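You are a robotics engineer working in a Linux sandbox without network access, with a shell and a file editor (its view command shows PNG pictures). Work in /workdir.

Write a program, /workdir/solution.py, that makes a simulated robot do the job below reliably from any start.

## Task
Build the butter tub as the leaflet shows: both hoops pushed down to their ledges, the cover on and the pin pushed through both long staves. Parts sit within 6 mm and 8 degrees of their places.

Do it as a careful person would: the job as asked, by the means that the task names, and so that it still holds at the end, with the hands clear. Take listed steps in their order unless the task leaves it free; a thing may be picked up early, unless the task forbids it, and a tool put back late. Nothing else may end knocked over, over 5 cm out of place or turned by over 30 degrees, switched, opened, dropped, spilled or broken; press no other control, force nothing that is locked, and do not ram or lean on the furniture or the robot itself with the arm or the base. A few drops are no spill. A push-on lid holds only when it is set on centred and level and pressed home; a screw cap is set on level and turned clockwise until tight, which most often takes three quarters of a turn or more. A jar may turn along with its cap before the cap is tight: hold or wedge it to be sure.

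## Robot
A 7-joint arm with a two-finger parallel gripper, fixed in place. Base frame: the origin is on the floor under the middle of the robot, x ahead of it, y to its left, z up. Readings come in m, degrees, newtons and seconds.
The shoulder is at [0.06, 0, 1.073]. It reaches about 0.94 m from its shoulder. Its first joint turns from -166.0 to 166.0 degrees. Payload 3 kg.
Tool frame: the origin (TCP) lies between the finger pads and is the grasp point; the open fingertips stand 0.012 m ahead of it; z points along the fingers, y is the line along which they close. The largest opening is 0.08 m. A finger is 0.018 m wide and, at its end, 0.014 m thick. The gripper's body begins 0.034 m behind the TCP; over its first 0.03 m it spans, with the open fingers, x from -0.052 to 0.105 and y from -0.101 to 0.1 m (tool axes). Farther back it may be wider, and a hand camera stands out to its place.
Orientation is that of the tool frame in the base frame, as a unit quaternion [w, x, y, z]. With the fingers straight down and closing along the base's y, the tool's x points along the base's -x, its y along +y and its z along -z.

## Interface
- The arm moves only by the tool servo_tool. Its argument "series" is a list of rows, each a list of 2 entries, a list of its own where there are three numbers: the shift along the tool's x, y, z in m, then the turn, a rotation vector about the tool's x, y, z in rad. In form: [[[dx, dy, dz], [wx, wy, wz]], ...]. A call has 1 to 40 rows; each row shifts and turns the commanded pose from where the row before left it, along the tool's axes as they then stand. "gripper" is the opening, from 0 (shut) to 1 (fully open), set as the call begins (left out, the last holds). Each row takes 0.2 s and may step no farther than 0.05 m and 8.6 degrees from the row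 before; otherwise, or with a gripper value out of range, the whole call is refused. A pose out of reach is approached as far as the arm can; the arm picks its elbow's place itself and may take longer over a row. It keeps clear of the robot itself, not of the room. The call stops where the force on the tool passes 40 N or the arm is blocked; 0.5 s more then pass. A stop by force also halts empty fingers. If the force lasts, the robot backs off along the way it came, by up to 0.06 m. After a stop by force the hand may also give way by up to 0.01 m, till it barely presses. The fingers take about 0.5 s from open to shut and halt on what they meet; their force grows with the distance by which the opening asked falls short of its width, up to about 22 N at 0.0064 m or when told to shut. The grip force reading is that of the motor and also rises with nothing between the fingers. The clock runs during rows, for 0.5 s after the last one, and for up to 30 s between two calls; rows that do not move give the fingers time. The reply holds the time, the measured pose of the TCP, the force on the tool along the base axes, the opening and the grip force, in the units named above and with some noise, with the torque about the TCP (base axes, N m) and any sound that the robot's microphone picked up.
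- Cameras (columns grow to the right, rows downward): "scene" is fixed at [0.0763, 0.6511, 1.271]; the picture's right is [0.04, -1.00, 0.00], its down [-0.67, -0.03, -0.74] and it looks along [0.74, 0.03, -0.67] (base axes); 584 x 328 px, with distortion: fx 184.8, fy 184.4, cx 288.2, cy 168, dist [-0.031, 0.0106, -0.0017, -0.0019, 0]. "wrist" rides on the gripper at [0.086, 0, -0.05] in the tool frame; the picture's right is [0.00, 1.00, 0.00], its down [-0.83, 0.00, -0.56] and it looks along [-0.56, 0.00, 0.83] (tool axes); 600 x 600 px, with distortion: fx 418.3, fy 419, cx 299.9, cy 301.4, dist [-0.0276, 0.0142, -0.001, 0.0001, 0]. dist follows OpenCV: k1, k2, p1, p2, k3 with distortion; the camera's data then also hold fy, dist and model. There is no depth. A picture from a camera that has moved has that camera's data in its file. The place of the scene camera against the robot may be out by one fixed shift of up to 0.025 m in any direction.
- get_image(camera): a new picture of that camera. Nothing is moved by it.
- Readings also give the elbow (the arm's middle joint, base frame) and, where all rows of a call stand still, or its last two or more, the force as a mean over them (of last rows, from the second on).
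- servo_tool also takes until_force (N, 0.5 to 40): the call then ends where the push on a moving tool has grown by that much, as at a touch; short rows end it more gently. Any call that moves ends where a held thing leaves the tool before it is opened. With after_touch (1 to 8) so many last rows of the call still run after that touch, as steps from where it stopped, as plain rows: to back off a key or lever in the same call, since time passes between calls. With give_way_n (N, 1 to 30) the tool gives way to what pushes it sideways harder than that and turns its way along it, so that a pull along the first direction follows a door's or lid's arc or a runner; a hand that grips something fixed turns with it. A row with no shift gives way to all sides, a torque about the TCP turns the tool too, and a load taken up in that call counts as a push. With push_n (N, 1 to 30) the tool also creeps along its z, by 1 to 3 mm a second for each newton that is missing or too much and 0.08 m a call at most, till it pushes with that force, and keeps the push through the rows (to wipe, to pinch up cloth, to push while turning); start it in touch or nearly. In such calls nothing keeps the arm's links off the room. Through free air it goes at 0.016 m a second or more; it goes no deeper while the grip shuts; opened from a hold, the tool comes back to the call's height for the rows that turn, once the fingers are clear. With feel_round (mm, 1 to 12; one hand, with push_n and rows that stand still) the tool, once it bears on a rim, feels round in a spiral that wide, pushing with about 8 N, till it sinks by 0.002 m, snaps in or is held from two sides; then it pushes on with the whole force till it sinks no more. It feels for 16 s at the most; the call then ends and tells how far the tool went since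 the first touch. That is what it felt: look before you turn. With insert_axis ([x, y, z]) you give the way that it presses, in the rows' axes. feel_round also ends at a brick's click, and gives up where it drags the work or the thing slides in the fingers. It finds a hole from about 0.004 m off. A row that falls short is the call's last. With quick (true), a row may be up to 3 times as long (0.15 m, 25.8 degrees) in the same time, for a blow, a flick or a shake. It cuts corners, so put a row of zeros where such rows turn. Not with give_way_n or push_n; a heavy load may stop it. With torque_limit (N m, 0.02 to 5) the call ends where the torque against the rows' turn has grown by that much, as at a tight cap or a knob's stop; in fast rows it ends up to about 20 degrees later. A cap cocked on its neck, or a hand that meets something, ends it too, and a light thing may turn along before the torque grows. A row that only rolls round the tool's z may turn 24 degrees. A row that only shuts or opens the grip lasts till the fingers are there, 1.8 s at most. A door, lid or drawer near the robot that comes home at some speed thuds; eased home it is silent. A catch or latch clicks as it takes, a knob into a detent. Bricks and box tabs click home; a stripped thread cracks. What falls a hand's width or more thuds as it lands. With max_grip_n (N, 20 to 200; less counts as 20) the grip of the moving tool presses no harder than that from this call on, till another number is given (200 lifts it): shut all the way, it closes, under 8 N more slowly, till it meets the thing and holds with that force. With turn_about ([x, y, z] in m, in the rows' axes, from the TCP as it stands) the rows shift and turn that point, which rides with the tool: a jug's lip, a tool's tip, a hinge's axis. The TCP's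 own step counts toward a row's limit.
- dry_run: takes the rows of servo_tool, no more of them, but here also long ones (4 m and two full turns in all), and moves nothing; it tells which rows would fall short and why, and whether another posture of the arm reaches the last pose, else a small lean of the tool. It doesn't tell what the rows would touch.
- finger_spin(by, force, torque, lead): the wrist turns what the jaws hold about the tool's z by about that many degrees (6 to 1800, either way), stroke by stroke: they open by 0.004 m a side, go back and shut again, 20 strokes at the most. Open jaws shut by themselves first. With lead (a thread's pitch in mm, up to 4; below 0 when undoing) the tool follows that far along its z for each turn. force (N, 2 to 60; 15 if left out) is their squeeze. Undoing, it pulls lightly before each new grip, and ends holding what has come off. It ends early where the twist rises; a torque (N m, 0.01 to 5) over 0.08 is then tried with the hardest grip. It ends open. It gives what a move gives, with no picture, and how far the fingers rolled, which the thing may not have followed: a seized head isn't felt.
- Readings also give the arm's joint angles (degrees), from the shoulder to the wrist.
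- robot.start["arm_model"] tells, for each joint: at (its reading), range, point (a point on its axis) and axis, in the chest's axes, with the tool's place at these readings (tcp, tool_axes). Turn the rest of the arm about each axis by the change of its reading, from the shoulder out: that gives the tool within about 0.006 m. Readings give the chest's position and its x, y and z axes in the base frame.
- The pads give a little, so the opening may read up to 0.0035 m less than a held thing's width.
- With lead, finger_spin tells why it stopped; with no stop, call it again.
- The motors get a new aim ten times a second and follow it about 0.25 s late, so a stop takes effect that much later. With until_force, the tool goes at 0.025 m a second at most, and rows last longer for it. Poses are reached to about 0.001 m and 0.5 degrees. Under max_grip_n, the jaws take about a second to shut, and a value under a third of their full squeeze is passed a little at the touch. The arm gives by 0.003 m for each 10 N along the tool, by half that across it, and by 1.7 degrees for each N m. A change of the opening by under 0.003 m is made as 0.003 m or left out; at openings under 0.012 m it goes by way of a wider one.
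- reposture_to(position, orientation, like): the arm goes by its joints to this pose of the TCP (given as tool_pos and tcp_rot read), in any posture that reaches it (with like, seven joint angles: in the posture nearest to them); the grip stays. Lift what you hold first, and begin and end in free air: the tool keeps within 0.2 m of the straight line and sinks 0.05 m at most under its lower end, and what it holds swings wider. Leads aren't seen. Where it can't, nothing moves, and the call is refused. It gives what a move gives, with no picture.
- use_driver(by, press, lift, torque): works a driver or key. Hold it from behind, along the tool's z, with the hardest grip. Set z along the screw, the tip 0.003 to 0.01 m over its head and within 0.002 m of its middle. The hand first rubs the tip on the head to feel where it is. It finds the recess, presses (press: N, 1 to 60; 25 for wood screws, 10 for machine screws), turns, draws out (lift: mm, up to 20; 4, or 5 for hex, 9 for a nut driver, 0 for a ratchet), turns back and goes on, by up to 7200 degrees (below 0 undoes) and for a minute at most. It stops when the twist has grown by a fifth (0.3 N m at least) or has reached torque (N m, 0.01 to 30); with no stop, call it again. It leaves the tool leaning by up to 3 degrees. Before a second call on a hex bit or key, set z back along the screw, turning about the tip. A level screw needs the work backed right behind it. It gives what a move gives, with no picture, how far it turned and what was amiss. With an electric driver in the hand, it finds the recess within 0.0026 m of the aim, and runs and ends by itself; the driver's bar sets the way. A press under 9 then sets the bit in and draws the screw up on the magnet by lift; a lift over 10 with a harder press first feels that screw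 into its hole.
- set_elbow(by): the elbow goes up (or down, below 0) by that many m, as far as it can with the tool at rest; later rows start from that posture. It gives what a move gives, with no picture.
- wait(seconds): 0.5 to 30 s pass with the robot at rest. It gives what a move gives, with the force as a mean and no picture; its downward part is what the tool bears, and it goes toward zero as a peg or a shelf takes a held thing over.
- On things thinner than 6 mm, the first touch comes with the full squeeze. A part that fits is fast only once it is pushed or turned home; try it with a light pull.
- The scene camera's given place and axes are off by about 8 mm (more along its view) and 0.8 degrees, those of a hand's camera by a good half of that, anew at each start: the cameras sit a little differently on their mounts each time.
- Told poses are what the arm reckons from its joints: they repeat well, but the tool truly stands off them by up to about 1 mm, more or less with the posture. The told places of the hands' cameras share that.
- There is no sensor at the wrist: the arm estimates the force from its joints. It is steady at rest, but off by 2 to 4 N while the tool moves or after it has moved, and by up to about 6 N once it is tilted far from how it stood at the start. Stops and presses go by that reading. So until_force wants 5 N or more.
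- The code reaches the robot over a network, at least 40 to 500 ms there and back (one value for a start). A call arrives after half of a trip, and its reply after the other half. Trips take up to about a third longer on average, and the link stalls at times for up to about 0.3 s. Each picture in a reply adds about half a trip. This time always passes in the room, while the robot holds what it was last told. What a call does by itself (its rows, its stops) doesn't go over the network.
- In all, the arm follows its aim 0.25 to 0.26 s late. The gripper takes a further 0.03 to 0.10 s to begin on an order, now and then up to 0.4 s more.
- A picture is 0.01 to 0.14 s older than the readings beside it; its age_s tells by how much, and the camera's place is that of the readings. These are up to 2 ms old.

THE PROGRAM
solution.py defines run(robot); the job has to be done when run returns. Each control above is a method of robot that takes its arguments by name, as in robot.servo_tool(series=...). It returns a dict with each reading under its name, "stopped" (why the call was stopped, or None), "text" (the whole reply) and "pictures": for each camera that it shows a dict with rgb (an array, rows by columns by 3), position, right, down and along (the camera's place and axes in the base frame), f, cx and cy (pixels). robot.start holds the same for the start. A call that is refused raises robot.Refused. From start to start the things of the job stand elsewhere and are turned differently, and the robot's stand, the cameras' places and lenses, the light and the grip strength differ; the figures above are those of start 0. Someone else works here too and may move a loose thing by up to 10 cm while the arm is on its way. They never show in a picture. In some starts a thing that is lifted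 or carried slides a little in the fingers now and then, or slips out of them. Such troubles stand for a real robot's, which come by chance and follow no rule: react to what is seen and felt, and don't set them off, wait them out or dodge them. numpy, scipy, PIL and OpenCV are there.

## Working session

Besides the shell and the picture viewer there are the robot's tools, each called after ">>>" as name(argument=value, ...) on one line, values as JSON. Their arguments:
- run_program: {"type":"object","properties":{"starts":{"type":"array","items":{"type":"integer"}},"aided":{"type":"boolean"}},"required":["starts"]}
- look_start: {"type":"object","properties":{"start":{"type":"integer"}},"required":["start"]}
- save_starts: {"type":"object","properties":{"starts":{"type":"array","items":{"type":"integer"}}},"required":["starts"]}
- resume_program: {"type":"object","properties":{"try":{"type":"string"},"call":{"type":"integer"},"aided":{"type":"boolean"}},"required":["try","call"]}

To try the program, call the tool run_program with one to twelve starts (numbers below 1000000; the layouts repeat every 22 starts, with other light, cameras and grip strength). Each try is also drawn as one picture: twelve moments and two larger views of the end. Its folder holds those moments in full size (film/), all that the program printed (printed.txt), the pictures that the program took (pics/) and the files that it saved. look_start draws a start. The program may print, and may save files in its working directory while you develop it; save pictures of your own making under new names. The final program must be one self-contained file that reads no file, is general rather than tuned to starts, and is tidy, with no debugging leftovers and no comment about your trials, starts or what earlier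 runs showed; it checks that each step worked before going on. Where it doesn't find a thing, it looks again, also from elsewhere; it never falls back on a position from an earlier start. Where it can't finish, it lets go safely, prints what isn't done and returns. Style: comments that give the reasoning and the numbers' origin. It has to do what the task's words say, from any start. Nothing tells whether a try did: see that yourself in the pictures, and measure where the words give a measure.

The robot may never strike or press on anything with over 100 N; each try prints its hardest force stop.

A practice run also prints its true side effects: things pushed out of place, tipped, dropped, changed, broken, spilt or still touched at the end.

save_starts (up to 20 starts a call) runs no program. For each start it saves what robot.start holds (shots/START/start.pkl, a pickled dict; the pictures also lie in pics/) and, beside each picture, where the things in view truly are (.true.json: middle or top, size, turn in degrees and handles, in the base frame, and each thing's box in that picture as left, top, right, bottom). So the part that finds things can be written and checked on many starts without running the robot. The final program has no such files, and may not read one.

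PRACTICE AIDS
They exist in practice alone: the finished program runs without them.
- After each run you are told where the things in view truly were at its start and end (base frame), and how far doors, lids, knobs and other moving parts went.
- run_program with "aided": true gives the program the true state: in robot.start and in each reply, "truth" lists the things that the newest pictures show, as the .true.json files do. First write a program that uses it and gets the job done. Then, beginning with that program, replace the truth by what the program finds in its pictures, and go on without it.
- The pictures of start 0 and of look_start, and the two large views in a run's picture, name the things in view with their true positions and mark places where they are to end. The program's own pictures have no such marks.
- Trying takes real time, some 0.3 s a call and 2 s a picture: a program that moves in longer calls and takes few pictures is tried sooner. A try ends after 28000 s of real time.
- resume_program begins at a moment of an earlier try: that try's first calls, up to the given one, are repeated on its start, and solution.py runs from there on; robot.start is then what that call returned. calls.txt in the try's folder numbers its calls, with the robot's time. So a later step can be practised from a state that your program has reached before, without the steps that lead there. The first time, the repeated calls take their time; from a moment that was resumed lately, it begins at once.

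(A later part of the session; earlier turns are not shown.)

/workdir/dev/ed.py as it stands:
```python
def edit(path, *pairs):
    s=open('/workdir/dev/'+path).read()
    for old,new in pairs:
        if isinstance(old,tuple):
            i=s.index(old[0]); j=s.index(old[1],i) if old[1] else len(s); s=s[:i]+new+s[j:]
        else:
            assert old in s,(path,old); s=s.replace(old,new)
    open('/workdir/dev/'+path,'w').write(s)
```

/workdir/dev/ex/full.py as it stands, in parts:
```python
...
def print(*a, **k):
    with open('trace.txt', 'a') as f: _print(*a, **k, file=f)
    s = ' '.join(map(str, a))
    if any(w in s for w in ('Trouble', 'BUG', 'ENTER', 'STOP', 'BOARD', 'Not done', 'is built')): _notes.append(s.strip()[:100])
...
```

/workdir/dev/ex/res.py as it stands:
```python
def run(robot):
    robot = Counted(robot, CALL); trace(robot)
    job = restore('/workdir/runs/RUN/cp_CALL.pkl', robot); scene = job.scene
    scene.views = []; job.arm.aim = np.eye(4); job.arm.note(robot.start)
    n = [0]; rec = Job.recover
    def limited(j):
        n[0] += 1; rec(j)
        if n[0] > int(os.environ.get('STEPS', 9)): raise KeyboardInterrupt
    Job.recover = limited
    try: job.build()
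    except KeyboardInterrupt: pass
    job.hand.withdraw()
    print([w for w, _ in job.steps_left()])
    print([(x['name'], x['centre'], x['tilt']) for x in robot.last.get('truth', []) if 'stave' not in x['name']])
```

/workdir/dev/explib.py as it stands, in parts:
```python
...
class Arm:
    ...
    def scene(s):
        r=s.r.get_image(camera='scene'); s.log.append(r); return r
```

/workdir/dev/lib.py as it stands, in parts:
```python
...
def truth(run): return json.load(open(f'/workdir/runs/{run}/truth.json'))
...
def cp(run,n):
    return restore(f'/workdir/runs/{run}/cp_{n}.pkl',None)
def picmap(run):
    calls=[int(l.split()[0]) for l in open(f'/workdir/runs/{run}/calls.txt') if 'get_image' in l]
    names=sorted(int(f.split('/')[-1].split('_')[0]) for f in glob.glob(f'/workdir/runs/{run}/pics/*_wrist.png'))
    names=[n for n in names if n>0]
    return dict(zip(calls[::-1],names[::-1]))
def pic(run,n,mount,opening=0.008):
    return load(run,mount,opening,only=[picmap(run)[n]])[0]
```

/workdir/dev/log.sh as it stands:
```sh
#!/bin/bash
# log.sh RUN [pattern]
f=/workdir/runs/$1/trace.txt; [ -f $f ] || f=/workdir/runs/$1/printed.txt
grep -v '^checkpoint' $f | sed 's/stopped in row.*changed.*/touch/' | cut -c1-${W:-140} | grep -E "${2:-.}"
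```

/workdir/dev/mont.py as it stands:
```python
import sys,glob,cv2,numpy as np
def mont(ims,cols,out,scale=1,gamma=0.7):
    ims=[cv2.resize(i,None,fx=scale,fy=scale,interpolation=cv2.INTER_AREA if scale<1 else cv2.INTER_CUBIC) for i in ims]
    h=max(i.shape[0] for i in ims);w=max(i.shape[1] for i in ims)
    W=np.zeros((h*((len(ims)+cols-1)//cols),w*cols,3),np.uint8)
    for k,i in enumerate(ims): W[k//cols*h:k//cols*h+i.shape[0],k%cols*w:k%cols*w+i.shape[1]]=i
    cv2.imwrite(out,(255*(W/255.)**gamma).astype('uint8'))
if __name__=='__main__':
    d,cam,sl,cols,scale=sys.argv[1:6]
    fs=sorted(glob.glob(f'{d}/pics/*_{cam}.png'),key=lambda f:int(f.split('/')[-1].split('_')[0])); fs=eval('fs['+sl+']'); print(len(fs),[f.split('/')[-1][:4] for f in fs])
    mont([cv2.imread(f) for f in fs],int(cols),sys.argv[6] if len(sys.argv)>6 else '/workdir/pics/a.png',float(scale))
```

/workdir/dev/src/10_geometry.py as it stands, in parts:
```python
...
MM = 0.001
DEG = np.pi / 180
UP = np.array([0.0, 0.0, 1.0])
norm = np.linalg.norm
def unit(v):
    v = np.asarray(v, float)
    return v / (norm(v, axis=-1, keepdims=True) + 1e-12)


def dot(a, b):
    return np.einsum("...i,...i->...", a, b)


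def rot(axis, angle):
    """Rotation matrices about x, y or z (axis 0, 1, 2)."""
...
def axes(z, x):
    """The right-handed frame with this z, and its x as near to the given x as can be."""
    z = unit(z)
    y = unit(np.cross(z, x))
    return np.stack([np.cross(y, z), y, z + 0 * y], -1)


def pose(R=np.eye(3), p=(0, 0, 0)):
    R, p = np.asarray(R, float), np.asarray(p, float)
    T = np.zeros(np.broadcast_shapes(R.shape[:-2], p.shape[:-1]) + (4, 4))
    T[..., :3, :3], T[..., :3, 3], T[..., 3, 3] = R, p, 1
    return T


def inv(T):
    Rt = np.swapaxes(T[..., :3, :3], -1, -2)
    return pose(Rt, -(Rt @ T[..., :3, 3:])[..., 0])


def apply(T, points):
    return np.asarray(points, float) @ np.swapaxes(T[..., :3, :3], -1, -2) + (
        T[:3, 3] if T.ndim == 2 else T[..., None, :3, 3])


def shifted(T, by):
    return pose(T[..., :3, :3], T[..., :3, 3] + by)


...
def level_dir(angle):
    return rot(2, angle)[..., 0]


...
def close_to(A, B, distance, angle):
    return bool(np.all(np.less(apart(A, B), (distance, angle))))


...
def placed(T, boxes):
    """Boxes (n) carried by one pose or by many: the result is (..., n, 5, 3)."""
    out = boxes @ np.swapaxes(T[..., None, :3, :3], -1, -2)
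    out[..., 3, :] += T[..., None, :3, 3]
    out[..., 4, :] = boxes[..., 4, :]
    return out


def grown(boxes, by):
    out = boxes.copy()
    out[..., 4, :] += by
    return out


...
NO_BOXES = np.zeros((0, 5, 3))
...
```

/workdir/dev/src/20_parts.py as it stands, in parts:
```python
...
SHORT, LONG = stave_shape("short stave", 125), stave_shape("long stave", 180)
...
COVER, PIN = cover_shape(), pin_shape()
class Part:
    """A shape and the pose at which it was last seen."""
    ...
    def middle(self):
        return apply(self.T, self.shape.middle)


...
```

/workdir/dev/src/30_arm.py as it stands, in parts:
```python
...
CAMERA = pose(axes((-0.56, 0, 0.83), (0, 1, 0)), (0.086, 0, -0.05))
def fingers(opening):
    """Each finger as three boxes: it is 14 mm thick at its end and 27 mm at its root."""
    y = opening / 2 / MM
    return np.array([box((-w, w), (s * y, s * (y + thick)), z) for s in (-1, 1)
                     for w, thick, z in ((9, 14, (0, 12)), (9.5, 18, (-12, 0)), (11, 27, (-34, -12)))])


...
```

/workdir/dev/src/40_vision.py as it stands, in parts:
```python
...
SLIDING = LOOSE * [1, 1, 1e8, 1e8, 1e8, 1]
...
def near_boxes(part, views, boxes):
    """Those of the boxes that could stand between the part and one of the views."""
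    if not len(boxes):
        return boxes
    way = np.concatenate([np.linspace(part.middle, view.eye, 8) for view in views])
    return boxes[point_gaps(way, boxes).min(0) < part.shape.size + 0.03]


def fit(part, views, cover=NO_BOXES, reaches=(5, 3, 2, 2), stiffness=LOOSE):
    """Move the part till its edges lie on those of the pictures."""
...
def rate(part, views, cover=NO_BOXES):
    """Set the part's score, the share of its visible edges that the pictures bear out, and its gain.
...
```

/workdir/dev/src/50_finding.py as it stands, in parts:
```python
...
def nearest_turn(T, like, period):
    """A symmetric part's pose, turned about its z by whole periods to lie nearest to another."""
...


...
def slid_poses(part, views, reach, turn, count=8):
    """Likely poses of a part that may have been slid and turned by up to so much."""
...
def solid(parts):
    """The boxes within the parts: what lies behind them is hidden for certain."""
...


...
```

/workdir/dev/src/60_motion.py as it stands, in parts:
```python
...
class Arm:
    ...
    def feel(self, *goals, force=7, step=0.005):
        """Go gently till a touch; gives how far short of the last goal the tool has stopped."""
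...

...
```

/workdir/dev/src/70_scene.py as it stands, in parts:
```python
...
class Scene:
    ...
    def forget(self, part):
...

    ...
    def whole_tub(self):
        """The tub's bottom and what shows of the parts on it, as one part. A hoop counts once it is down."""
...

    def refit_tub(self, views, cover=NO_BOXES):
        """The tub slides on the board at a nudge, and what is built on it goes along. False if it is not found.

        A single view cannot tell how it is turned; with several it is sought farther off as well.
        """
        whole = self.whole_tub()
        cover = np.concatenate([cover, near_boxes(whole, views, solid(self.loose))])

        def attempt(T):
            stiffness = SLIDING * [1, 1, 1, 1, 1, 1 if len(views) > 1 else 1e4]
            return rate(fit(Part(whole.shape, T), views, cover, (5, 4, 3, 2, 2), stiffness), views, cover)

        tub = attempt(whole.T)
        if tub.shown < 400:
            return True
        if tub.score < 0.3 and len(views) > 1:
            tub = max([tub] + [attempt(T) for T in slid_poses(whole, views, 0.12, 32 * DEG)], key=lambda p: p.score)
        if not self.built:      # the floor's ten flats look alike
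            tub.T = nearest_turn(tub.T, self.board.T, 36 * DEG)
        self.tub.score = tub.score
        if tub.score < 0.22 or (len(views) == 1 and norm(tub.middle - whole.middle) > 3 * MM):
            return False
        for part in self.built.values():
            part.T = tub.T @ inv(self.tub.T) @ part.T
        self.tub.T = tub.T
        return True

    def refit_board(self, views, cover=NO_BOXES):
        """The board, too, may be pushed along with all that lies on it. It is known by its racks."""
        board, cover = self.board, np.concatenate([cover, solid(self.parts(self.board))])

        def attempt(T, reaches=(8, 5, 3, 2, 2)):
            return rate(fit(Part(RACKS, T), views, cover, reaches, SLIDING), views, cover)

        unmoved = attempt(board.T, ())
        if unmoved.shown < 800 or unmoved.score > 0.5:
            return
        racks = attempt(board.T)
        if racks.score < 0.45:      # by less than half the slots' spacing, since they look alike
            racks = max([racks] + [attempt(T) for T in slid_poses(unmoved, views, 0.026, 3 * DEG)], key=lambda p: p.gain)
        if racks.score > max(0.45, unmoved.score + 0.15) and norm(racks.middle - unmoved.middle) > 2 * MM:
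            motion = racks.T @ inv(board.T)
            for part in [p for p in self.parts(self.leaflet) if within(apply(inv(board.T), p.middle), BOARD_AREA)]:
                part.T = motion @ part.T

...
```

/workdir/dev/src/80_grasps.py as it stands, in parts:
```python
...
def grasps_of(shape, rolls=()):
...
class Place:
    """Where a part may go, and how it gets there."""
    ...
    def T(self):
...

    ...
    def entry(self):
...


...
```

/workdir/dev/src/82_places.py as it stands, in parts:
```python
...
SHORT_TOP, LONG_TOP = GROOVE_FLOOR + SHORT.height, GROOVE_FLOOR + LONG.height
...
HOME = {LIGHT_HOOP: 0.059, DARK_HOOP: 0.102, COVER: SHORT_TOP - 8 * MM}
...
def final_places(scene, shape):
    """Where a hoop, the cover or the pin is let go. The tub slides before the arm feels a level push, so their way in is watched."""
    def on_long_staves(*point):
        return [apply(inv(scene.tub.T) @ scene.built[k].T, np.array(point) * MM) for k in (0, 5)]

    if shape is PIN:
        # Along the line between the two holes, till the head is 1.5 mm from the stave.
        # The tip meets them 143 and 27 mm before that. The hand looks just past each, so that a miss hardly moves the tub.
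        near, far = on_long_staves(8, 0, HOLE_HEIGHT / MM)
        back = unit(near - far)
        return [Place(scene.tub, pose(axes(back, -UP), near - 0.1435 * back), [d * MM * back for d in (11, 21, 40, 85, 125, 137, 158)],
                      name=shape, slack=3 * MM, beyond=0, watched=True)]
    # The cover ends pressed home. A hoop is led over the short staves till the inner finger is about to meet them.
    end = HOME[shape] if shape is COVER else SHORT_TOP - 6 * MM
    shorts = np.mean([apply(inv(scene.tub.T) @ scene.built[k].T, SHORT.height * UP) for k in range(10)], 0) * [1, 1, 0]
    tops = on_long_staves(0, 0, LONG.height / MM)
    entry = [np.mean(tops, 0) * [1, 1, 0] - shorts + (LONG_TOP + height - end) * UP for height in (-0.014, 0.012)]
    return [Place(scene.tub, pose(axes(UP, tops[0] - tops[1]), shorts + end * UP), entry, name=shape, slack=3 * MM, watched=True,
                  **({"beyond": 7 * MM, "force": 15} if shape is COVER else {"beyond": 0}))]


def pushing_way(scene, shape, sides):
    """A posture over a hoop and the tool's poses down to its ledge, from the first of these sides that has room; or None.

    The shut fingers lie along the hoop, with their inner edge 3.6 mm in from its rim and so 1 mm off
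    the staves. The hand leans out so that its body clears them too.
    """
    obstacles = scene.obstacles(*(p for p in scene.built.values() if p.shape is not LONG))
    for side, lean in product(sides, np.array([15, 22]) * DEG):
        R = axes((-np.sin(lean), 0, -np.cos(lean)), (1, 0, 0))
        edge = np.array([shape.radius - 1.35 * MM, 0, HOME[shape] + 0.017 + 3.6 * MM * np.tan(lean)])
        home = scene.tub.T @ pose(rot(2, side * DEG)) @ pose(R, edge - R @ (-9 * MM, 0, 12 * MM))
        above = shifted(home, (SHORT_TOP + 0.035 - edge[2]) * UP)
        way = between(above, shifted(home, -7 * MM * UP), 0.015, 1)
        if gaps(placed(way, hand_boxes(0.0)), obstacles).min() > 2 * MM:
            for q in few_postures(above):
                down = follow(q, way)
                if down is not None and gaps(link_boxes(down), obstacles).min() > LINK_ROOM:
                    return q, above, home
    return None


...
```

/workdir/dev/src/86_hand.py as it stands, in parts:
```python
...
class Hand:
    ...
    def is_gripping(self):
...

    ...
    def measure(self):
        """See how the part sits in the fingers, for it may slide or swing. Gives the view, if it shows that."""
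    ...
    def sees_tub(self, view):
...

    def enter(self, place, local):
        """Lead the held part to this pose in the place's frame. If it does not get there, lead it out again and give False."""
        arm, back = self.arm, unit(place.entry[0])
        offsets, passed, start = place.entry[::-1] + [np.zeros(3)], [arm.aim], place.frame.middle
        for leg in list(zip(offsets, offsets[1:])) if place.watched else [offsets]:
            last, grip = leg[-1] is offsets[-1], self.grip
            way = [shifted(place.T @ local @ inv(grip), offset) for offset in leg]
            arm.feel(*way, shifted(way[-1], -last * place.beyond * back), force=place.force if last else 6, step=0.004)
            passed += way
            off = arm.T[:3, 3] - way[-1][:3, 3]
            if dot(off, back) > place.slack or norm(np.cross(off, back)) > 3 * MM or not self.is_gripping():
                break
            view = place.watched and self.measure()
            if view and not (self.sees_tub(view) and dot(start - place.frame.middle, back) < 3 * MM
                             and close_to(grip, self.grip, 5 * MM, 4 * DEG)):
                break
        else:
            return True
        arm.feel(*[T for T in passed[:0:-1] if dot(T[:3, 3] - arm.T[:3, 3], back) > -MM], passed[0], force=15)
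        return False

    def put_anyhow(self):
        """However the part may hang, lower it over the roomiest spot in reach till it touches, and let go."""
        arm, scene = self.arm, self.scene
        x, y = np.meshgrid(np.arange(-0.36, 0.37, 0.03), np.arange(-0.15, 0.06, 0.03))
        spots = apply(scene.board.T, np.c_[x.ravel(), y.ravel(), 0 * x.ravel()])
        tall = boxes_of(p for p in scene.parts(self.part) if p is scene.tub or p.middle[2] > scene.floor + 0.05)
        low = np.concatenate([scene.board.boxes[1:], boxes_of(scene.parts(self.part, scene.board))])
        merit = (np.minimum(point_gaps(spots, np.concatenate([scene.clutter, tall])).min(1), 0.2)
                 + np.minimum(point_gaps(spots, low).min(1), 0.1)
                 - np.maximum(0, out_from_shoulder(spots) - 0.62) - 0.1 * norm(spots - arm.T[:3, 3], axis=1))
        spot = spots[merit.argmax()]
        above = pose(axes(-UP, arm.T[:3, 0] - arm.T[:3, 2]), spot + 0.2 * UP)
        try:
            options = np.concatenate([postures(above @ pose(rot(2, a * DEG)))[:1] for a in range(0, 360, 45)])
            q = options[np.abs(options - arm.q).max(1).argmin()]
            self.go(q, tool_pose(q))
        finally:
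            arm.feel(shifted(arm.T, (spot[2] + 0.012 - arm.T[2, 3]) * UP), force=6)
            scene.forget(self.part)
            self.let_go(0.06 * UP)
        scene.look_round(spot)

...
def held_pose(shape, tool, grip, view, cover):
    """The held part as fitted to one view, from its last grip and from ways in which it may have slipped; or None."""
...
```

View /workdir/pics/a.png

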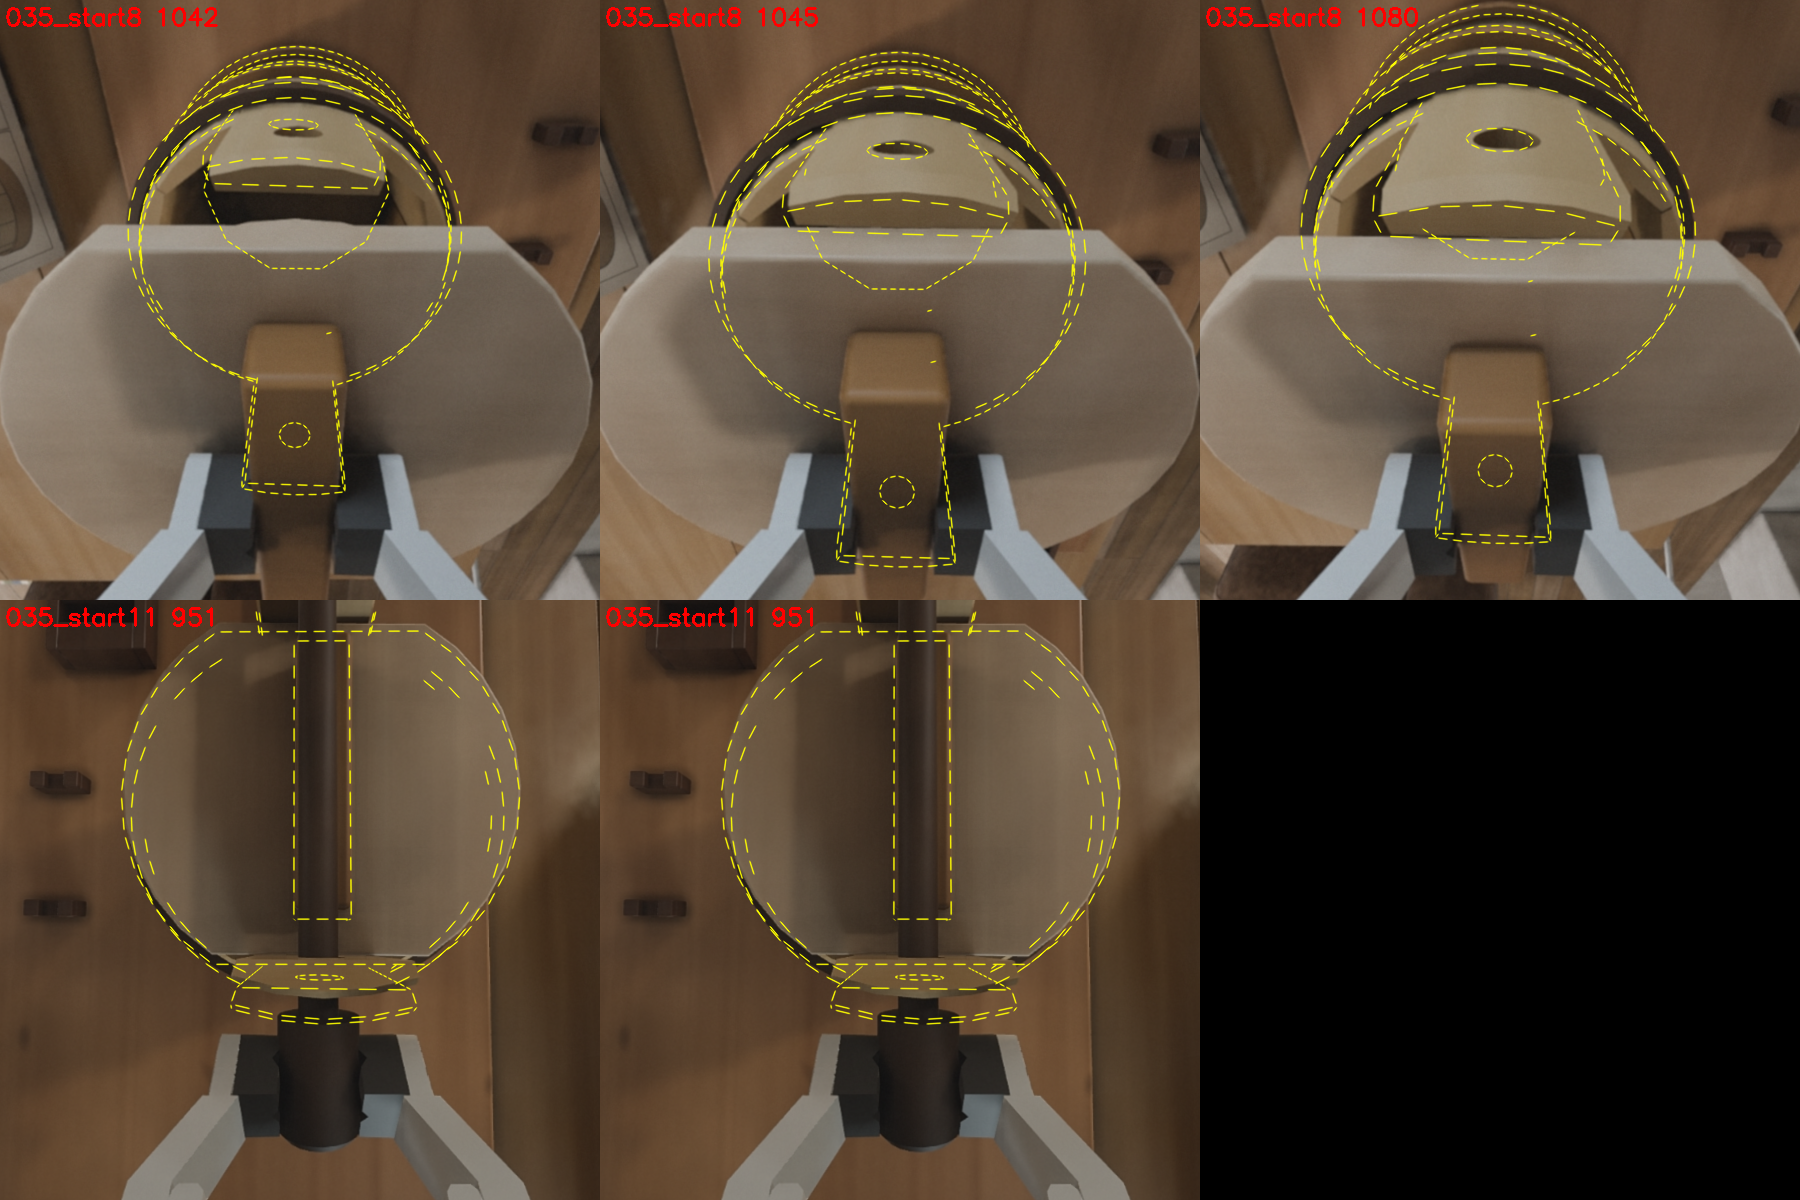

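```bash
cd /workdir/dev; W=200 ./log.sh 035_start11 | tail -95
```

```text
   tub True s0.66 [0. 0. 0.] [ 0. -0.  0.]
  TUB doubt [] 0:0.73(-1.9,-0.3) 1:0.70(-2.3,0.2) 2:0.68(-1.6,0.2) 3:0.64(-1.6,-0.2) 4:0.67(-1.9,0.6) 5:0.68(-2.1,0.2) 6:0.64(-1.9,-0.1) 7:0.62(-1.9,0.2) 8:0.71(-1.8,-0.1) 9:0.71(-1.7,-0.0)
   feel short 5.9 F [-0.9  0.   2.7] touch
  [803 t1175 c70] PUSH dark hoop 234 0.3
   feel short 5.9 F [2.3 0.  2.2] touch
  [810 t1190 c70] PUSH dark hoop 54 -0.1
   feel short 6.6 F [ 1.1 -0.3  0.8] touch
  [816 t1201 c70] PUSH dark hoop 306 1.1
   feel short 5.2 F [1.6 2.7 9.4] None
  [822 t1213 c70] PUSH dark hoop 126 -1.0
   tub True s0.40 [ 0.2 -0.1 -0. ] [-0.  -0.   0.1]
   tub True s0.68 [0. 0. 0.] [ 0. -0. -0.]
  TUB doubt [] 0:0.77(-3.0,0.4) 1:0.77(-2.0,0.4) 2:0.80(-1.9,0.0) 3:0.61(-1.5,-0.2) 4:0.62(-1.6,-0.2) 5:0.59(-2.4,-0.3) 6:0.65(-1.8,-0.1) 7:0.78(-1.8,-0.4) 8:0.62(-2.2,-0.4) 9:0.71(-2.2,0.1)
[832 t1226 c71] MOVE cover (375,53,16) up [-0.  0.  1.] -> cover (-0,-1,138) c0.1
   update cover True s0.78 2 [-0.1 -0.  -0.1] [ 0.1 -0.3 -0.3]
  take w16 at [ 0.  0. 32.] way [ 0.  0. -1.] down -1.00 
   glance [0.1 0.  0. ]
   held s0.66   [849 t1245 c71] in hand gap 15.5 True [ 0.3 -0.7 -0.2] [0.1 0.1 0.2]
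   held s0.71   [853 t1251 c71] in hand gap 15.5 True [ 0.3  0.8 -0.2] [-0.  -0.2  0.2]
   tub True s0.64 [ 0.2 -0.  -0. ] [ 0. -0.  0.]
   feel short 6.1 F [0.4 0.2 1.3] touch
  [855 t1255 c71] ENTER FAILED
   held s0.70   [857 t1256 c71] in hand gap 15.5 True [-0.1 -0.1  0.4] [-0. -0. -0.]
   tub True s0.64 [-0.  0.  0.] [0. 0. 0.]
   feel short 5.7 F [ 0.6  0.  -0.4] touch
  [859 t1260 c71] ENTER FAILED
   held s0.75   [861 t1261 c71] in hand gap 15.5 True [1.4 0.1 0.2] [ 0.3 -2.6  0.1]
   held s0.74   [864 t1263 c72] in hand gap 15.5 True [-0.3 -0.1  0.1] [-0.2  0.1  0. ]
   tub True s0.55 [-0.   0.1  0. ] [ 0. -0.  0.]
   feel short 6.5 F [0.6 0.2 0.3] touch
  [866 t1267 c72] ENTER FAILED
   held s0.73   [868 t1268 c72] in hand gap 15.5 True [ 0.3 -0.1 -0.2] [ 0.1  0.2 -0.2]
   tub True s0.55 [-0.2  0.2  0. ] [ 0. -0.  0.]
   feel short 6.3 F [0.9 0.9 1.3] touch
  [870 t1272 c72] ENTER FAILED
   held s0.73   [872 t1273 c72] in hand gap 15.5 True [-0.2  0.2 -0.2] [-0.  -0.1  0.1]
   tub True s0.50 [ 0. -0. -0.] [ 0. -0.  0.]
   held s0.70   [875 t1276 c72] in hand gap 15.5 True [-0.1 -0.1  0.4] [0. 0. 0.]
   tub True s0.48 [ 0.1 -0.2 -0. ] [-0. -0.  0.]
   feel short 8.0 F [0.6 0.6 3.4] touch
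   held s0.61   [878 t1281 c72] in hand gap 15.5 True [ 0.1 -0.1 -0.2] [-0.1  0.1 -0.3]
   tub True s0.42 [-0.2  0.4  0. ] [ 0. -0.  0.]
   tub True s0.56 [-0.3 -0.3 -0. ] [ 0.  -0.   0.1]
   tub True s0.63 [-0.  0.  0.] [-0. -0. -0.]
  TUB doubt [] 0:0.78(-2.3,0.1) 1:0.77(-2.0,0.4) 2:0.80(-1.9,0.0) 3:0.61(-1.5,-0.2) 4:0.62(-1.6,-0.2) 5:0.63(-2.0,-0.3) 6:0.65(-1.8,-0.1) 7:0.78(-1.8,-0.4) 8:0.62(-2.2,-0.4) 9:0.71(-2.2,0.1)
   update cover True s0.62 3 [ 0.2 -0.1  0. ] [ 0.1 -0.4 -0.1]
   tub True s0.51 [-0.2  0.   0. ] [ 0. -0.  0.]
   tub True s0.50 [0. 0. 0.] [ 0. -0. -0.]
  TUB doubt [] 0:0.66(-2.5,-0.0) 1:0.77(-2.0,0.4) 2:0.80(-1.9,0.0) 3:0.61(-1.5,-0.2) 4:0.62(-1.6,-0.2) 5:0.58(-1.6,-0.2) 6:0.65(-1.8,-0.1) 7:0.78(-1.8,-0.4) 8:0.62(-2.2,-0.4) 9:0.71(-2.2,0.1)
[903 t1312 c74] MOVE pin (-14,-160,17) up [-1.   -0.01 -0.  ] -> pin (4,-1,163) c0.2
   BOARD moved [-1.4  1.9 -0. ] [-0.   0.   0.1]
   update pin True s0.80 2 [-0.2 -0.4 -0. ] [ 0.2 -0.  -2.6]
  take w20 at [ -4.   0. 163.] way [ 0.79  0.   -0.62] down -0.79 
   glance [-0.   0.1  0. ]
   held s0.75   [925 t1341 c74] in hand gap 18.5 True [0.  0.2 0.5] [0.2 0.4 0. ]
   held s0.76   [930 t1346 c74] in hand gap 18.5 True [ 0.6 -0.1  0.4] [ 0.  -0.2 -0. ]
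   tub True s0.40 [0.2 0.1 0. ] [-0.  0. -0.]
   held s0.73   [933 t1350 c75] in hand gap 18.5 True [-0.5 -0.3 -0.4] [-0.1  0.1 -0. ]
   tub True s0.60 [ 1.3 -2.  -0. ] [ 0. -0.  0.]
   held s0.75   [936 t1352 c75] in hand gap 18.5 True [-0.5  0.2  0.2] [-0.1  0.1 -0. ]
   tub True s0.57 [0.1 0.1 0. ] [-0. -0. -0.]
   held s0.75   [939 t1356 c75] in hand gap 18.5 True [ 0.2 -0.4 -0.4] [-0.1  0.2 -0. ]
   tub True s0.52 [ 0.1 -0.1 -0. ] [-0. -0.  0.]
   held s0.68   [942 t1361 c75] in hand gap 18.5 True [0.3 0.7 0.4] [ 0.2 -0.3 -0. ]
   tub True s0.42 [ 0.1 -0.1 -0. ] [ 0. -0. -0.]
   held s0.69   [945 t1364 c75] in hand gap 18.5 True [ 0.2 -0.5 -0.2] [-0.1 -0.1  0. ]
   tub True s0.41 [-0.1 -0.1 -0. ] [ 0.  0. -0.]
   held s0.69   [948 t1367 c75] in hand gap 18.5 True [0.7 0.4 0.1] [ 0.1 -0.1 -0. ]
   tub True s0.38 [-0.5 -0.1 -0. ] [ 0. -0. -0.]
   held s0.75   [951 t1369 c75] in hand gap 18.5 True [-0.4 -0.6 -0.1] [-0.1  0.1 -0. ]
   tub False s0.14 [0. 0. 0.] [0. 0. 0.]
  [953 t1379 c75] ENTER FAILED
   held s0.79   [956 t1381 c75] in hand gap 18.5 True [-0.1  0.1 -0.2] [-0.   0.1 -0. ]
   tub True s0.43 [0.6 0.5 0. ] [ 0. -0.  0.]
   held s0.77   [959 t1384 c75] in hand gap 18.5 True [-0.2  0.2  0.1] [0.  0.1 0. ]
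   tub True s0.33 [0.3 0.  0. ] [-0.  0. -0.]
   held s0.77   [962 t1387 c75] in hand gap 18.5 True [ 0.1 -0.   0.2] [-0.  0. -0.]
   tub True s0.30 [-0.2  0.  -0. ] [-0.  0.  0.]
   held s0.75   [965 t1391 c75] in hand gap 18.5 True [-0.8 -0.1 -0.3] [-0.   0.1 -0. ]
   tub True s0.36 [-0.1 -0.2 -0. ] [-0. -0.  0.]
   held s0.72   [968 t1395 c76] in hand gap 18.5 True [ 0.4 -0.3  0.3] [-0.1 -0.1  0. ]
   tub True s0.31 [-0.  -0.1 -0. ] [ 0. -0. -0.]
   held s0.73   [971 t1398 c76] in hand gap 18.5 True [0.2 0.3 0.1] [ 0.1 -0.1 -0. ]
   tub True s0.33 [-0.1 -0.1 -0. ] [ 0.  0. -0.]
   held s0.72   [974 t1401 c76] in hand gap 18.5 True [ 0.1 -0.3 -0.2] [-0.1 -0.   0. ]
   tub True s0.33 [-0.2 -0.3 -0. ] [-0.  0. -0.]
   held s0.72   [977 t1403 c76] in hand gap 18.5 True [ 1.3 -0.1  0.1] [-0.  -0.3  0. ]
   tub True s0.24 [-0.8  0.2  0. ] [-0.  0. -0.]
   feel short 1.8 F [ 2.5 -1.2  1.3] None
   tub True s0.51 [ 0.4 -0.2 -0. ] [-0.  -0.   0.4]
   tub True s0.56 [-0. -0.  0.] [ 0. -0.  0.]
  TUB doubt [] 0:0.86(-2.4,-0.0) 1:0.77(-2.0,0.4) 2:0.80(-1.9,0.0) 3:0.61(-1.5,-0.2) 4:0.62(-1.6,-0.2) 5:0.59(-1.0,-1.0) 6:0.65(-1.8,-0.1) 7:0.78(-1.8,-0.4) 8:0.62(-2.2,-0.4) 9:0.71(-2.2,0.1)
   update cover True s0.67 3 [ 0.5  0.1 -0.1] [ 0.2 -0.  -0.6]
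   update pin True s0.74 3 [1.7 0.9 0.3] [ 0.4  0.4 -1.5]
The tub is built.
```

```bash
cd /workdir/dev; grep -n "def slid_poses" -A32 src/50_finding.py; for r in 029_start1 029_start2 029_start3 034_start4 034_start5 034_start6 035_start8 035_start9 035_start10 035_start11; do echo $r $(grep -A1 'in hand' /workdir/runs/$r/trace.txt | grep -E '^   tub' | awk '{print substr($3,2)}' | sort -n | head -12 | tr '\n' ' '); done
```

```text
277:def slid_poses(part, views, reach, turn, count=8):
278-    """Likely poses of a part that may have been slid and turned by up to so much."""
279-    shifts = level_grid((0, 0), reach, reach / 40, 0)
280-    fields = [(view, view.broad_edges(), seen(part, view)[::4]) for view in views]
281-    found = []
282-    for T in part.T @ pose(rot(2, np.linspace(-turn, turn, 17))):
283-        merit = sum(view.evidence(shifts[:, :, None] + np.float32(apply(T, part.shape.points[i])),
284-                                  part.shape.along[i] @ T[:3, :3].T, field)[0].sum(2) for view, field, i in fields)
285-        found += [(merit[cell], shifted(T, shifts[cell])) for cell in peaks(np.float32(merit), 2)]
286-    return [T for _, T in sorted(found, key=lambda f: -f[0])[:count]]
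287-
288-
289-def unexplained(lines, parts, within=3 * MM):
290-    """Which lines do not run along or within one of the parts."""
291-    if not len(lines) or not parts:
292-        return np.ones(len(lines), bool)
293-    points = lines[:, :1] + np.linspace(0.1, 0.9, 5)[:, None] * (lines[:, 1:] - lines[:, :1])
294-    return (point_gaps(points.reshape(-1, 3), boxes_of(parts)).min(1).reshape(-1, 5) > within).mean(1) > 0.3
295-
296-
297-def find_staves(lines, views, known, floor, grid, wanted):
298-    """Up to so many staves that the known parts leave unexplained; those found first may hide the later ones."""
299-    staves = []
300-    lines = lines[(norm(lines[:, 1] - lines[:, 0], axis=1) > 0.022) & (lines[..., 2].max(1) > floor + 3 * MM)]
301-    tried = []
302-    for attempt in range(4):
303-        lines = lines[unexplained(lines, known + staves, 2.5 * MM)]
304-        taken = grown(boxes_of(small(known + staves)), 1.5 * MM)
305-        fields = {view: view.broad_edges(taken) for view in views}
306-        feet = upright_edges(fields, grid) if attempt else []
307-        guesses = []
308-        for shape in (SHORT, LONG):
309-            seeds = [poses_along(shape, line, floor) for line in lines]
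029_start1
029_start2
029_start3
034_start4 0.45 0.45 0.47 0.50 0.50 0.51 0.55 0.58 0.60 0.62 0.63 0.63
034_start5 0.20 0.22 0.23 0.28 0.31 0.32 0.37 0.39 0.48 0.49 0.50 0.55
034_start6 0.26 0.34 0.35 0.36 0.37 0.42 0.43 0.44 0.49 0.49 0.49 0.50
035_start8 0.20 0.22 0.24 0.24 0.24 0.24 0.24 0.24 0.27 0.27 0.28 0.29
035_start9 0.41 0.43 0.44 0.47 0.48 0.51 0.51 0.52 0.55 0.55 0.56 0.58
035_start10 0.24 0.26 0.34 0.40 0.41 0.42 0.43 0.45 0.46 0.48 0.53 0.54
035_start11 0.14 0.24 0.30 0.31 0.33 0.33 0.33 0.36 0.38 0.40 0.41 0.42grep: /workdir/runs/029_start1/trace.txt: No such file or directory
grep: /workdir/runs/029_start2/trace.txt: No such file or directory
grep: /workdir/runs/029_start3/trace.txt: No such file or directory
```

```bash
cd /workdir/dev; cat > t4.py <<'EOF'
from lib import *
import re
def tool(v): return v.T@inv(CAMERA@v.calibration.mount)
for run,c0,cs,shape in (('035_start8',1021,(1042,1045,1049,1063,1073,1083),COVER),('035_start11',889,(930,942,945,948,951,974,977),PIN),('035_start11',832,(853,875,878),COVER)):
    job=cp(run,c0); m=picmap(run); sc=job.scene; tr=dict(map(json.loads,open(f'/workdir/runs/{run}/truth.txt')))
    part=[p for p in sc.loose if p.shape is shape][0]; sc.forget(part)
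    G=grasps_of(shape)
    for c in cs:
        v=pic(run,c,job.arm.calibration,None); T=tool(v)
        if shape is COVER: grip=inv(pose(axes(-UP,(1,0,0)),(0,0,.032)))
        else: grip=inv(pose(axes((.79,0,-.62),np.cross((0,1,0),(.79,0,-.62))),(-.004,0,.163)))
        best=None
        for g in (grip, pose(rot(2,np.pi))@grip):
            h=held_pose(shape,T,g,v,placed(T,fingers(0.017)))
            if h and (not best or h.score>best.score): best=h
        cover=grown(np.concatenate([placed(T,fingers(0.017)),best.boxes]),MM)
        whole=sc.whole_tub()
        def attempt(T,r=(5,4,3,2,2)): return rate(fit(Part(whole.shape,T),[v],cover,r,SLIDING*[1,1,1,1,1,1e4]),[v],cover)
        t0=time.time()
        a=attempt(whole.T)
        fits=[attempt(shifted(whole.T,d*MM*level_dir(k*45*DEG))) for d in (4,) for k in range(8)]
        b=max(fits+[a],key=lambda f:f.score)
        far=[attempt(shifted(b.T,d*MM*level_dir(k*45*DEG))) for d in (7,12,25) for k in range(8)]
        far=[f.score for f in far if norm(f.middle-b.middle)>3*MM]
        tt=[x for x in tr[c] if 'bottom' in x['name']]
        print(run,c,'held %.2f'%best.score,'score %.2f shown %d'%(a.score,a.shown),'best %.2f'%b.score,((b.middle-whole.middle)*1e3).round(1),'far max %.2f mean %.2f'%(max(far),np.mean(far)), tt and ((np.array(tt[0]['centre'])-whole.middle)*1e3).round(1), '%.1fs'%(time.time()-t0))
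EOF
python t4.py
```

```text
035_start8 1042 held 0.54 score 0.24 shown 2833 best 0.24 [-0.4  0.2  0. ] far max 0.20 mean 0.14 [0.3 1.6 0.5] 1.8s
035_start8 1045 held 0.51 score 0.25 shown 2788 best 0.25 [-0.3 -0.7 -0. ] far max 0.18 mean 0.12 [0.3 1.6 0.5] 1.9s
035_start8 1049 held 0.54 score 0.24 shown 3266 best 0.24 [-0.2  0.2  0. ] far max 0.18 mean 0.14 [0.3 1.6 0.5] 1.9s
035_start8 1063 held 0.48 score 0.24 shown 3766 best 0.24 [-0.2 -0.   0. ] far max 0.17 mean 0.10 [0.3 1.6 0.5] 1.8sTraceback (most recent call last):
  File "/workdir/dev/t4.py", line 16, in <module>
    cover=grown(np.concatenate([placed(T,fingers(0.017)),best.boxes]),MM)
                                                         ^^^^^^^^^^
AttributeError: 'NoneType' object has no attribute 'boxes'
```

```bash
cd /workdir/dev; cat > e1.py <<'EOF'
from ed import edit
edit('src/50_finding.py', ("pose(rot(2, np.linspace(-turn, turn, 17)))", "pose(rot(2, np.unique(np.linspace(-turn, turn, 17))))"))
edit('src/70_scene.py', (("    def refit_tub(self", "    def refit_board"), '''    def refit_tub(self, views, cover=NO_BOXES):
        """The tub slides on the board at a nudge, and what is built on it goes along. False if it is not found.

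        A single view, half filled by the held part, can only follow a shift of up to 3 mm; several find the tub farther off.
        """
        whole, several = self.whole_tub(), len(views) > 1
        cover = np.concatenate([cover, near_boxes(whole, views, solid(self.loose))])

        def attempt(T):
            stiffness = SLIDING * [1, 1, 1, 1, 1, 1 if several else 1e4]
            return rate(fit(Part(whole.shape, T), views, cover, (5, 4, 3, 2, 2), stiffness), views, cover)

        tub = attempt(whole.T)
        if tub.shown < 400:
            return True
        if tub.score < 0.3:
            rivals = map(attempt, slid_poses(whole, views, 0.12 if several else 0.03, 32 * DEG * several))
            tub = max([tub, *rivals], key=lambda p: p.score + 0.04 * (p is tub))
        if not self.built:      # the floor's ten flats look alike
            tub.T = nearest_turn(tub.T, self.board.T, 36 * DEG)
        self.tub.score = tub.score
        if tub.score < 0.22 if several else tub.score < 0.13 or norm(tub.middle - whole.middle) > 3 * MM:
            return False
        for part in self.built.values():
            part.T = tub.T @ inv(self.tub.T) @ part.T
        self.tub.T = tub.T
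        return True

'''))
edit('src/82_places.py', (("    # The cover ends pressed home.", "def pushing_way"), '''    shorts = np.mean([apply(inv(scene.tub.T) @ scene.built[k].T, SHORT.height * UP) for k in range(10)], 0) * [1, 1, 0]
    tops = on_long_staves(0, 0, LONG.height / MM)
    R = axes(UP, tops[0] - tops[1])
    if shape is COVER:
        # From above, its flats would catch on the long staves, which leave them under 1 mm. So it comes from the side, 6 mm over
        # the short staves, where its round rim leads it in. The flats meet the long staves 51 mm before the middle.
        over = (np.mean(on_long_staves(0, 0, 143), 0) - shorts) * [1, 1, 0] + 0.014 * UP
        ways = [[over + R @ (0, side * y * MM, z * MM) for y, z in ((0, 0), (42, 0), (68, 0), (68, 30))] for side in (-1, 1)]
        return [Place(scene.tub, pose(R, shorts + HOME[COVER] * UP), way, name=shape, slack=3 * MM, beyond=7 * MM, force=15, watched=True)
                for way in ways]
    # A hoop is led over the short staves till the inner finger is about to meet them.
    end = SHORT_TOP - 6 * MM
    way = [np.mean(tops, 0) * [1, 1, 0] - shorts + (LONG_TOP + height - end) * UP for height in (-0.014, 0.012)]
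    return [Place(scene.tub, pose(R, shorts + end * UP), way, name=shape, slack=3 * MM, beyond=0, watched=True)]


'''))
edit('src/86_hand.py', (("    def enter(self", "    def put_anyhow"), '''    def enter(self, place, local):
        """Lead the held part to this pose in the place's frame. If it does not get there, lead it out again and give False."""
        arm, back = self.arm, unit(place.entry[0])
        offsets, passed, start = place.entry[::-1] + [np.zeros(3)], [arm.aim], place.frame.middle
        for leg in list(zip(offsets, offsets[1:])) if place.watched else [offsets]:
            last, grip = leg[-1] is offsets[-1], self.grip
            way = [shifted(place.T @ local @ inv(grip), offset) for offset in leg]
            arm.feel(*way, shifted(way[-1], -last * place.beyond * back), force=place.force if last else 6, step=0.004)
            passed += [T for T in way[:-1] if place.watched or dot(T[:3, 3] - arm.T[:3, 3], back) > -MM]
            off = arm.T[:3, 3] - way[-1][:3, 3]
            if dot(off, back) > place.slack or norm(np.cross(off, back)) > 3 * MM or not self.is_gripping():
                break
            view = place.watched and self.measure()
            if view and not (self.sees_tub(view) and dot(start - place.frame.middle, unit(leg[0] - leg[1])) < 3 * MM
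                             and close_to(grip, self.grip, 5 * MM, 4 * DEG)):
                break
        else:
            return True
        arm.feel(*passed[::-1], force=15)
        return False

'''))
EOF
python e1.py; python build.py ex/res.py 035_start11 832
```

```text
(no output)
```

>>> resume_program(try="035_start11", call=832, aided=true)

```text
start 11: the program ran to its end; ended at 1359 s after 111 calls; force stops 0; side effects: none; picture: runs/037_start11/film.png
truly, at the start (base frame, m): long stave middle [0.264, 0.619, 0.761], turned 45.0 degrees; short stave middle [0.304, 0.544, 0.759], turned 41.0 degrees; short stave middle [0.334, 0.363, 0.792], turned -63.0 degrees; short stave middle [0.354, 0.419, 0.736], turned -66.0 degrees; short stave middle [0.438, 0.535, 0.736], turned -35.0 degrees; long stave middle [0.106, 0.733, 0.727], turned -26.0 degrees; short stave middle [0.269, 0.758, 0.735], turned 73.0 degrees; short stave middle [0.377, 0.652, 0.733], turned 45.0 degrees; short stave middle [0.184, 0.632, 0.756], turned 135.0 degrees; short stave middle [0.167, 0.576, 0.737], turned 141.0 degrees; light hoop middle [0.544, 0.174, 0.738], turned 52.0 degrees; dark hoop middle [0.669, -0.051, 0.737], turned 6.0 degrees; tub cover middle [0.791, 0.133, 0.746], turned 46.0 degrees; locking pin middle [0.365, 0.257, 0.747], turned -45.0 degrees; stave board middle [0.452, 0.325, 0.736], turned -45.0 degrees; tub bottom middle [0.488, 0.361, 0.744], turned -45.0 degrees
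truly, at the end (base frame, m): long stave middle [0.529, 0.317, 0.825], turned -45.0 degrees; short stave middle [0.476, 0.421, 0.797], turned 99.0 degrees; short stave middle [0.425, 0.369, 0.797], turned 171.0 degrees; long stave middle [0.443, 0.403, 0.825], turned 135.0 degrees; short stave middle [0.458, 0.305, 0.797], turned -117.0 degrees; short stave middle [0.431, 0.332, 0.797], turned -152.0 degrees; short stave middle [0.514, 0.415, 0.797], turned 63.0 degrees; light hoop middle [0.485, 0.361, 0.797], turned 144.0 degrees; dark hoop middle [0.486, 0.361, 0.84], turned 21.0 degrees; tub cover middle [0.486, 0.361, 0.869], turned -45.0 degrees; locking pin middle [0.489, 0.356, 0.892], turned -45.0 degrees; tub bottom middle [0.486, 0.36, 0.744], turned -45.0 degrees; stave board middle [0.452, 0.326, 0.736], turned -45.0 degrees; butter tub leaflet middle [0.779, 0.494, 0.853], turned -50.0 degrees
cover True s0.65 3 [ 0.3 -0.1  0.1] [ 0.  -0.1  0.1]
checkpoint 876  t=1280 cpu=4
   tub True s0.56 [-0.2 -0.2  0. ] [ 0.  -0.  -0.2]
   tub True s0.56 [0. 0. 0.] [ 0. -0.  0.]
  TUB doubt [] 0:0.64(-2.7,-0.0) 1:0.77(-2.0,0.4) 2:0.80(-1.9,0.0) 3:0.61(-1.5,-0.2) 4:0.62(-1.6,-0.2) 5:0.58(-1.8,-0.1) 6:0.65(-1.8,-0.1) 7:0.78(-1.8,-0.4) 8:0.62(-2.2,-0.4) 9:0.71(-2.2,0.1)
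[885 t1289 c5] MOVE pin (-14,-160,17) up [-1.   -0.01 -0.  ] -> pin (4,-1,163) c0.2
   BOARD moved [-1.3  1.9 -0. ] [-0.   0.   0.1]
   update pin True s0.79 2 [-0.2 -0.6  0. ] [ 0.3  0.1 -0.8]
  take w20 at [ -4.   0. 163.] way [ 0.79  0.   -0.62] down -0.79 
   glance [0.  0.2 0.1]
   held s0.77   [906 t1316 c6] in hand gap 18.5 True [0.1 0.3 0.4] [0.2 0.5 0. ]
   held s0.81   [911 t1322 c6] in hand gap 18.5 True [ 0.1 -0.2  0.3] [-0.1 -0.2  0. ]
   tub True s0.39 [0.2 0.4 0. ] [-0.  0. -0.]
   held s0.82   [914 t1325 c6] in hand gap 18.5 True [-0.3 -0.1 -0.3] [-0.   0.2 -0. ]
   tub True s0.30 [-0.1 -0.2 -0. ] [-0.  0. -0.]
   held s0.82   [917 t1328 c6] in hand gap 18.5 True [ 0.3 -0.1 -0. ] [ 0.  -0.1 -0. ]
   tub True s0.72 [ 1.4 -1.9 -0. ] [-0. -0.  0.]
   held s0.77   [920 t1332 c6] in hand gap 18.5 True [-0.4  0.  -0.3] [0.  0.1 0. ]
   tub True s0.61 [-0.1  0.   0. ] [ 0. -0.  0.]
   held s0.76   [923 t1336 c6] in hand gap 18.5 True [0.6 0.2 0.6] [ 0.  -0.3 -0. ]
   tub True s0.45 [ 0.2 -0.3 -0. ] [ 0. -0.  0.]
   feel short 1.6 F [ 3.4 -1.5 -0.3] None
   held s0.76   [926 t1339 c6] in hand gap 18.5 True [-0.4 -0.1 -0.3] [0.  0.1 0. ]
   tub True s0.44 [-0.3 -0.2 -0. ] [ 0.  0. -0.]
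   held s0.74   [929 t1342 c6] in hand gap 18.5 True [ 1.3 -0.2 -0.1] [-0.1 -0.3  0. ]
   tub True s0.40 [-0.3 -0.1 -0. ] [-0. -0. -0.]
   held s0.79   [932 t1345 c6] in hand gap 18.5 True [-0.5  0.2  0.3] [0. 0. 0.]
   tub True s0.41 [0.2 0.3 0. ] [ 0. -0. -0.]
   tub True s0.51 [-0.4 -0.1 -0. ] [-0.  -0.  -0.4]
   tub True s0.59 [ 0.   0.1 -0. ] [-0. -0.  0.]
  TUB doubt [] 0:0.83(-3.7,0.7) 1:0.77(-2.0,0.4) 2:0.80(-1.9,0.0) 3:0.61(-1.5,-0.2) 4:0.62(-1.6,-0.2) 5:0.63(-1.9,-0.1) 6:0.65(-1.8,-0.1) 7:0.78(-1.8,-0.4) 8:0.62(-2.2,-0.4) 9:0.71(-2.2,0.1)
   update cover True s0.67 3 [-0.1 -0.  -0.1] [ 0.3 -0.1  0.1]
   update pin True s0.75 3 [ 2.  -1.  -0.5] [-0.4  0.  -0. ]
checkpoint 943  t=1359 cpu=7
[]
[('light hoop', [0.485, 0.361, 0.797], 1), ('dark hoop', [0.486, 0.361, 0.84], 1), ('tub cover', [0.486, 0.361, 0.869], 0), ('locking pin', [0.489, 0.356, 0.892], 0), ('tub bottom', [0.486, 0.36, 0.744], 0)]
```

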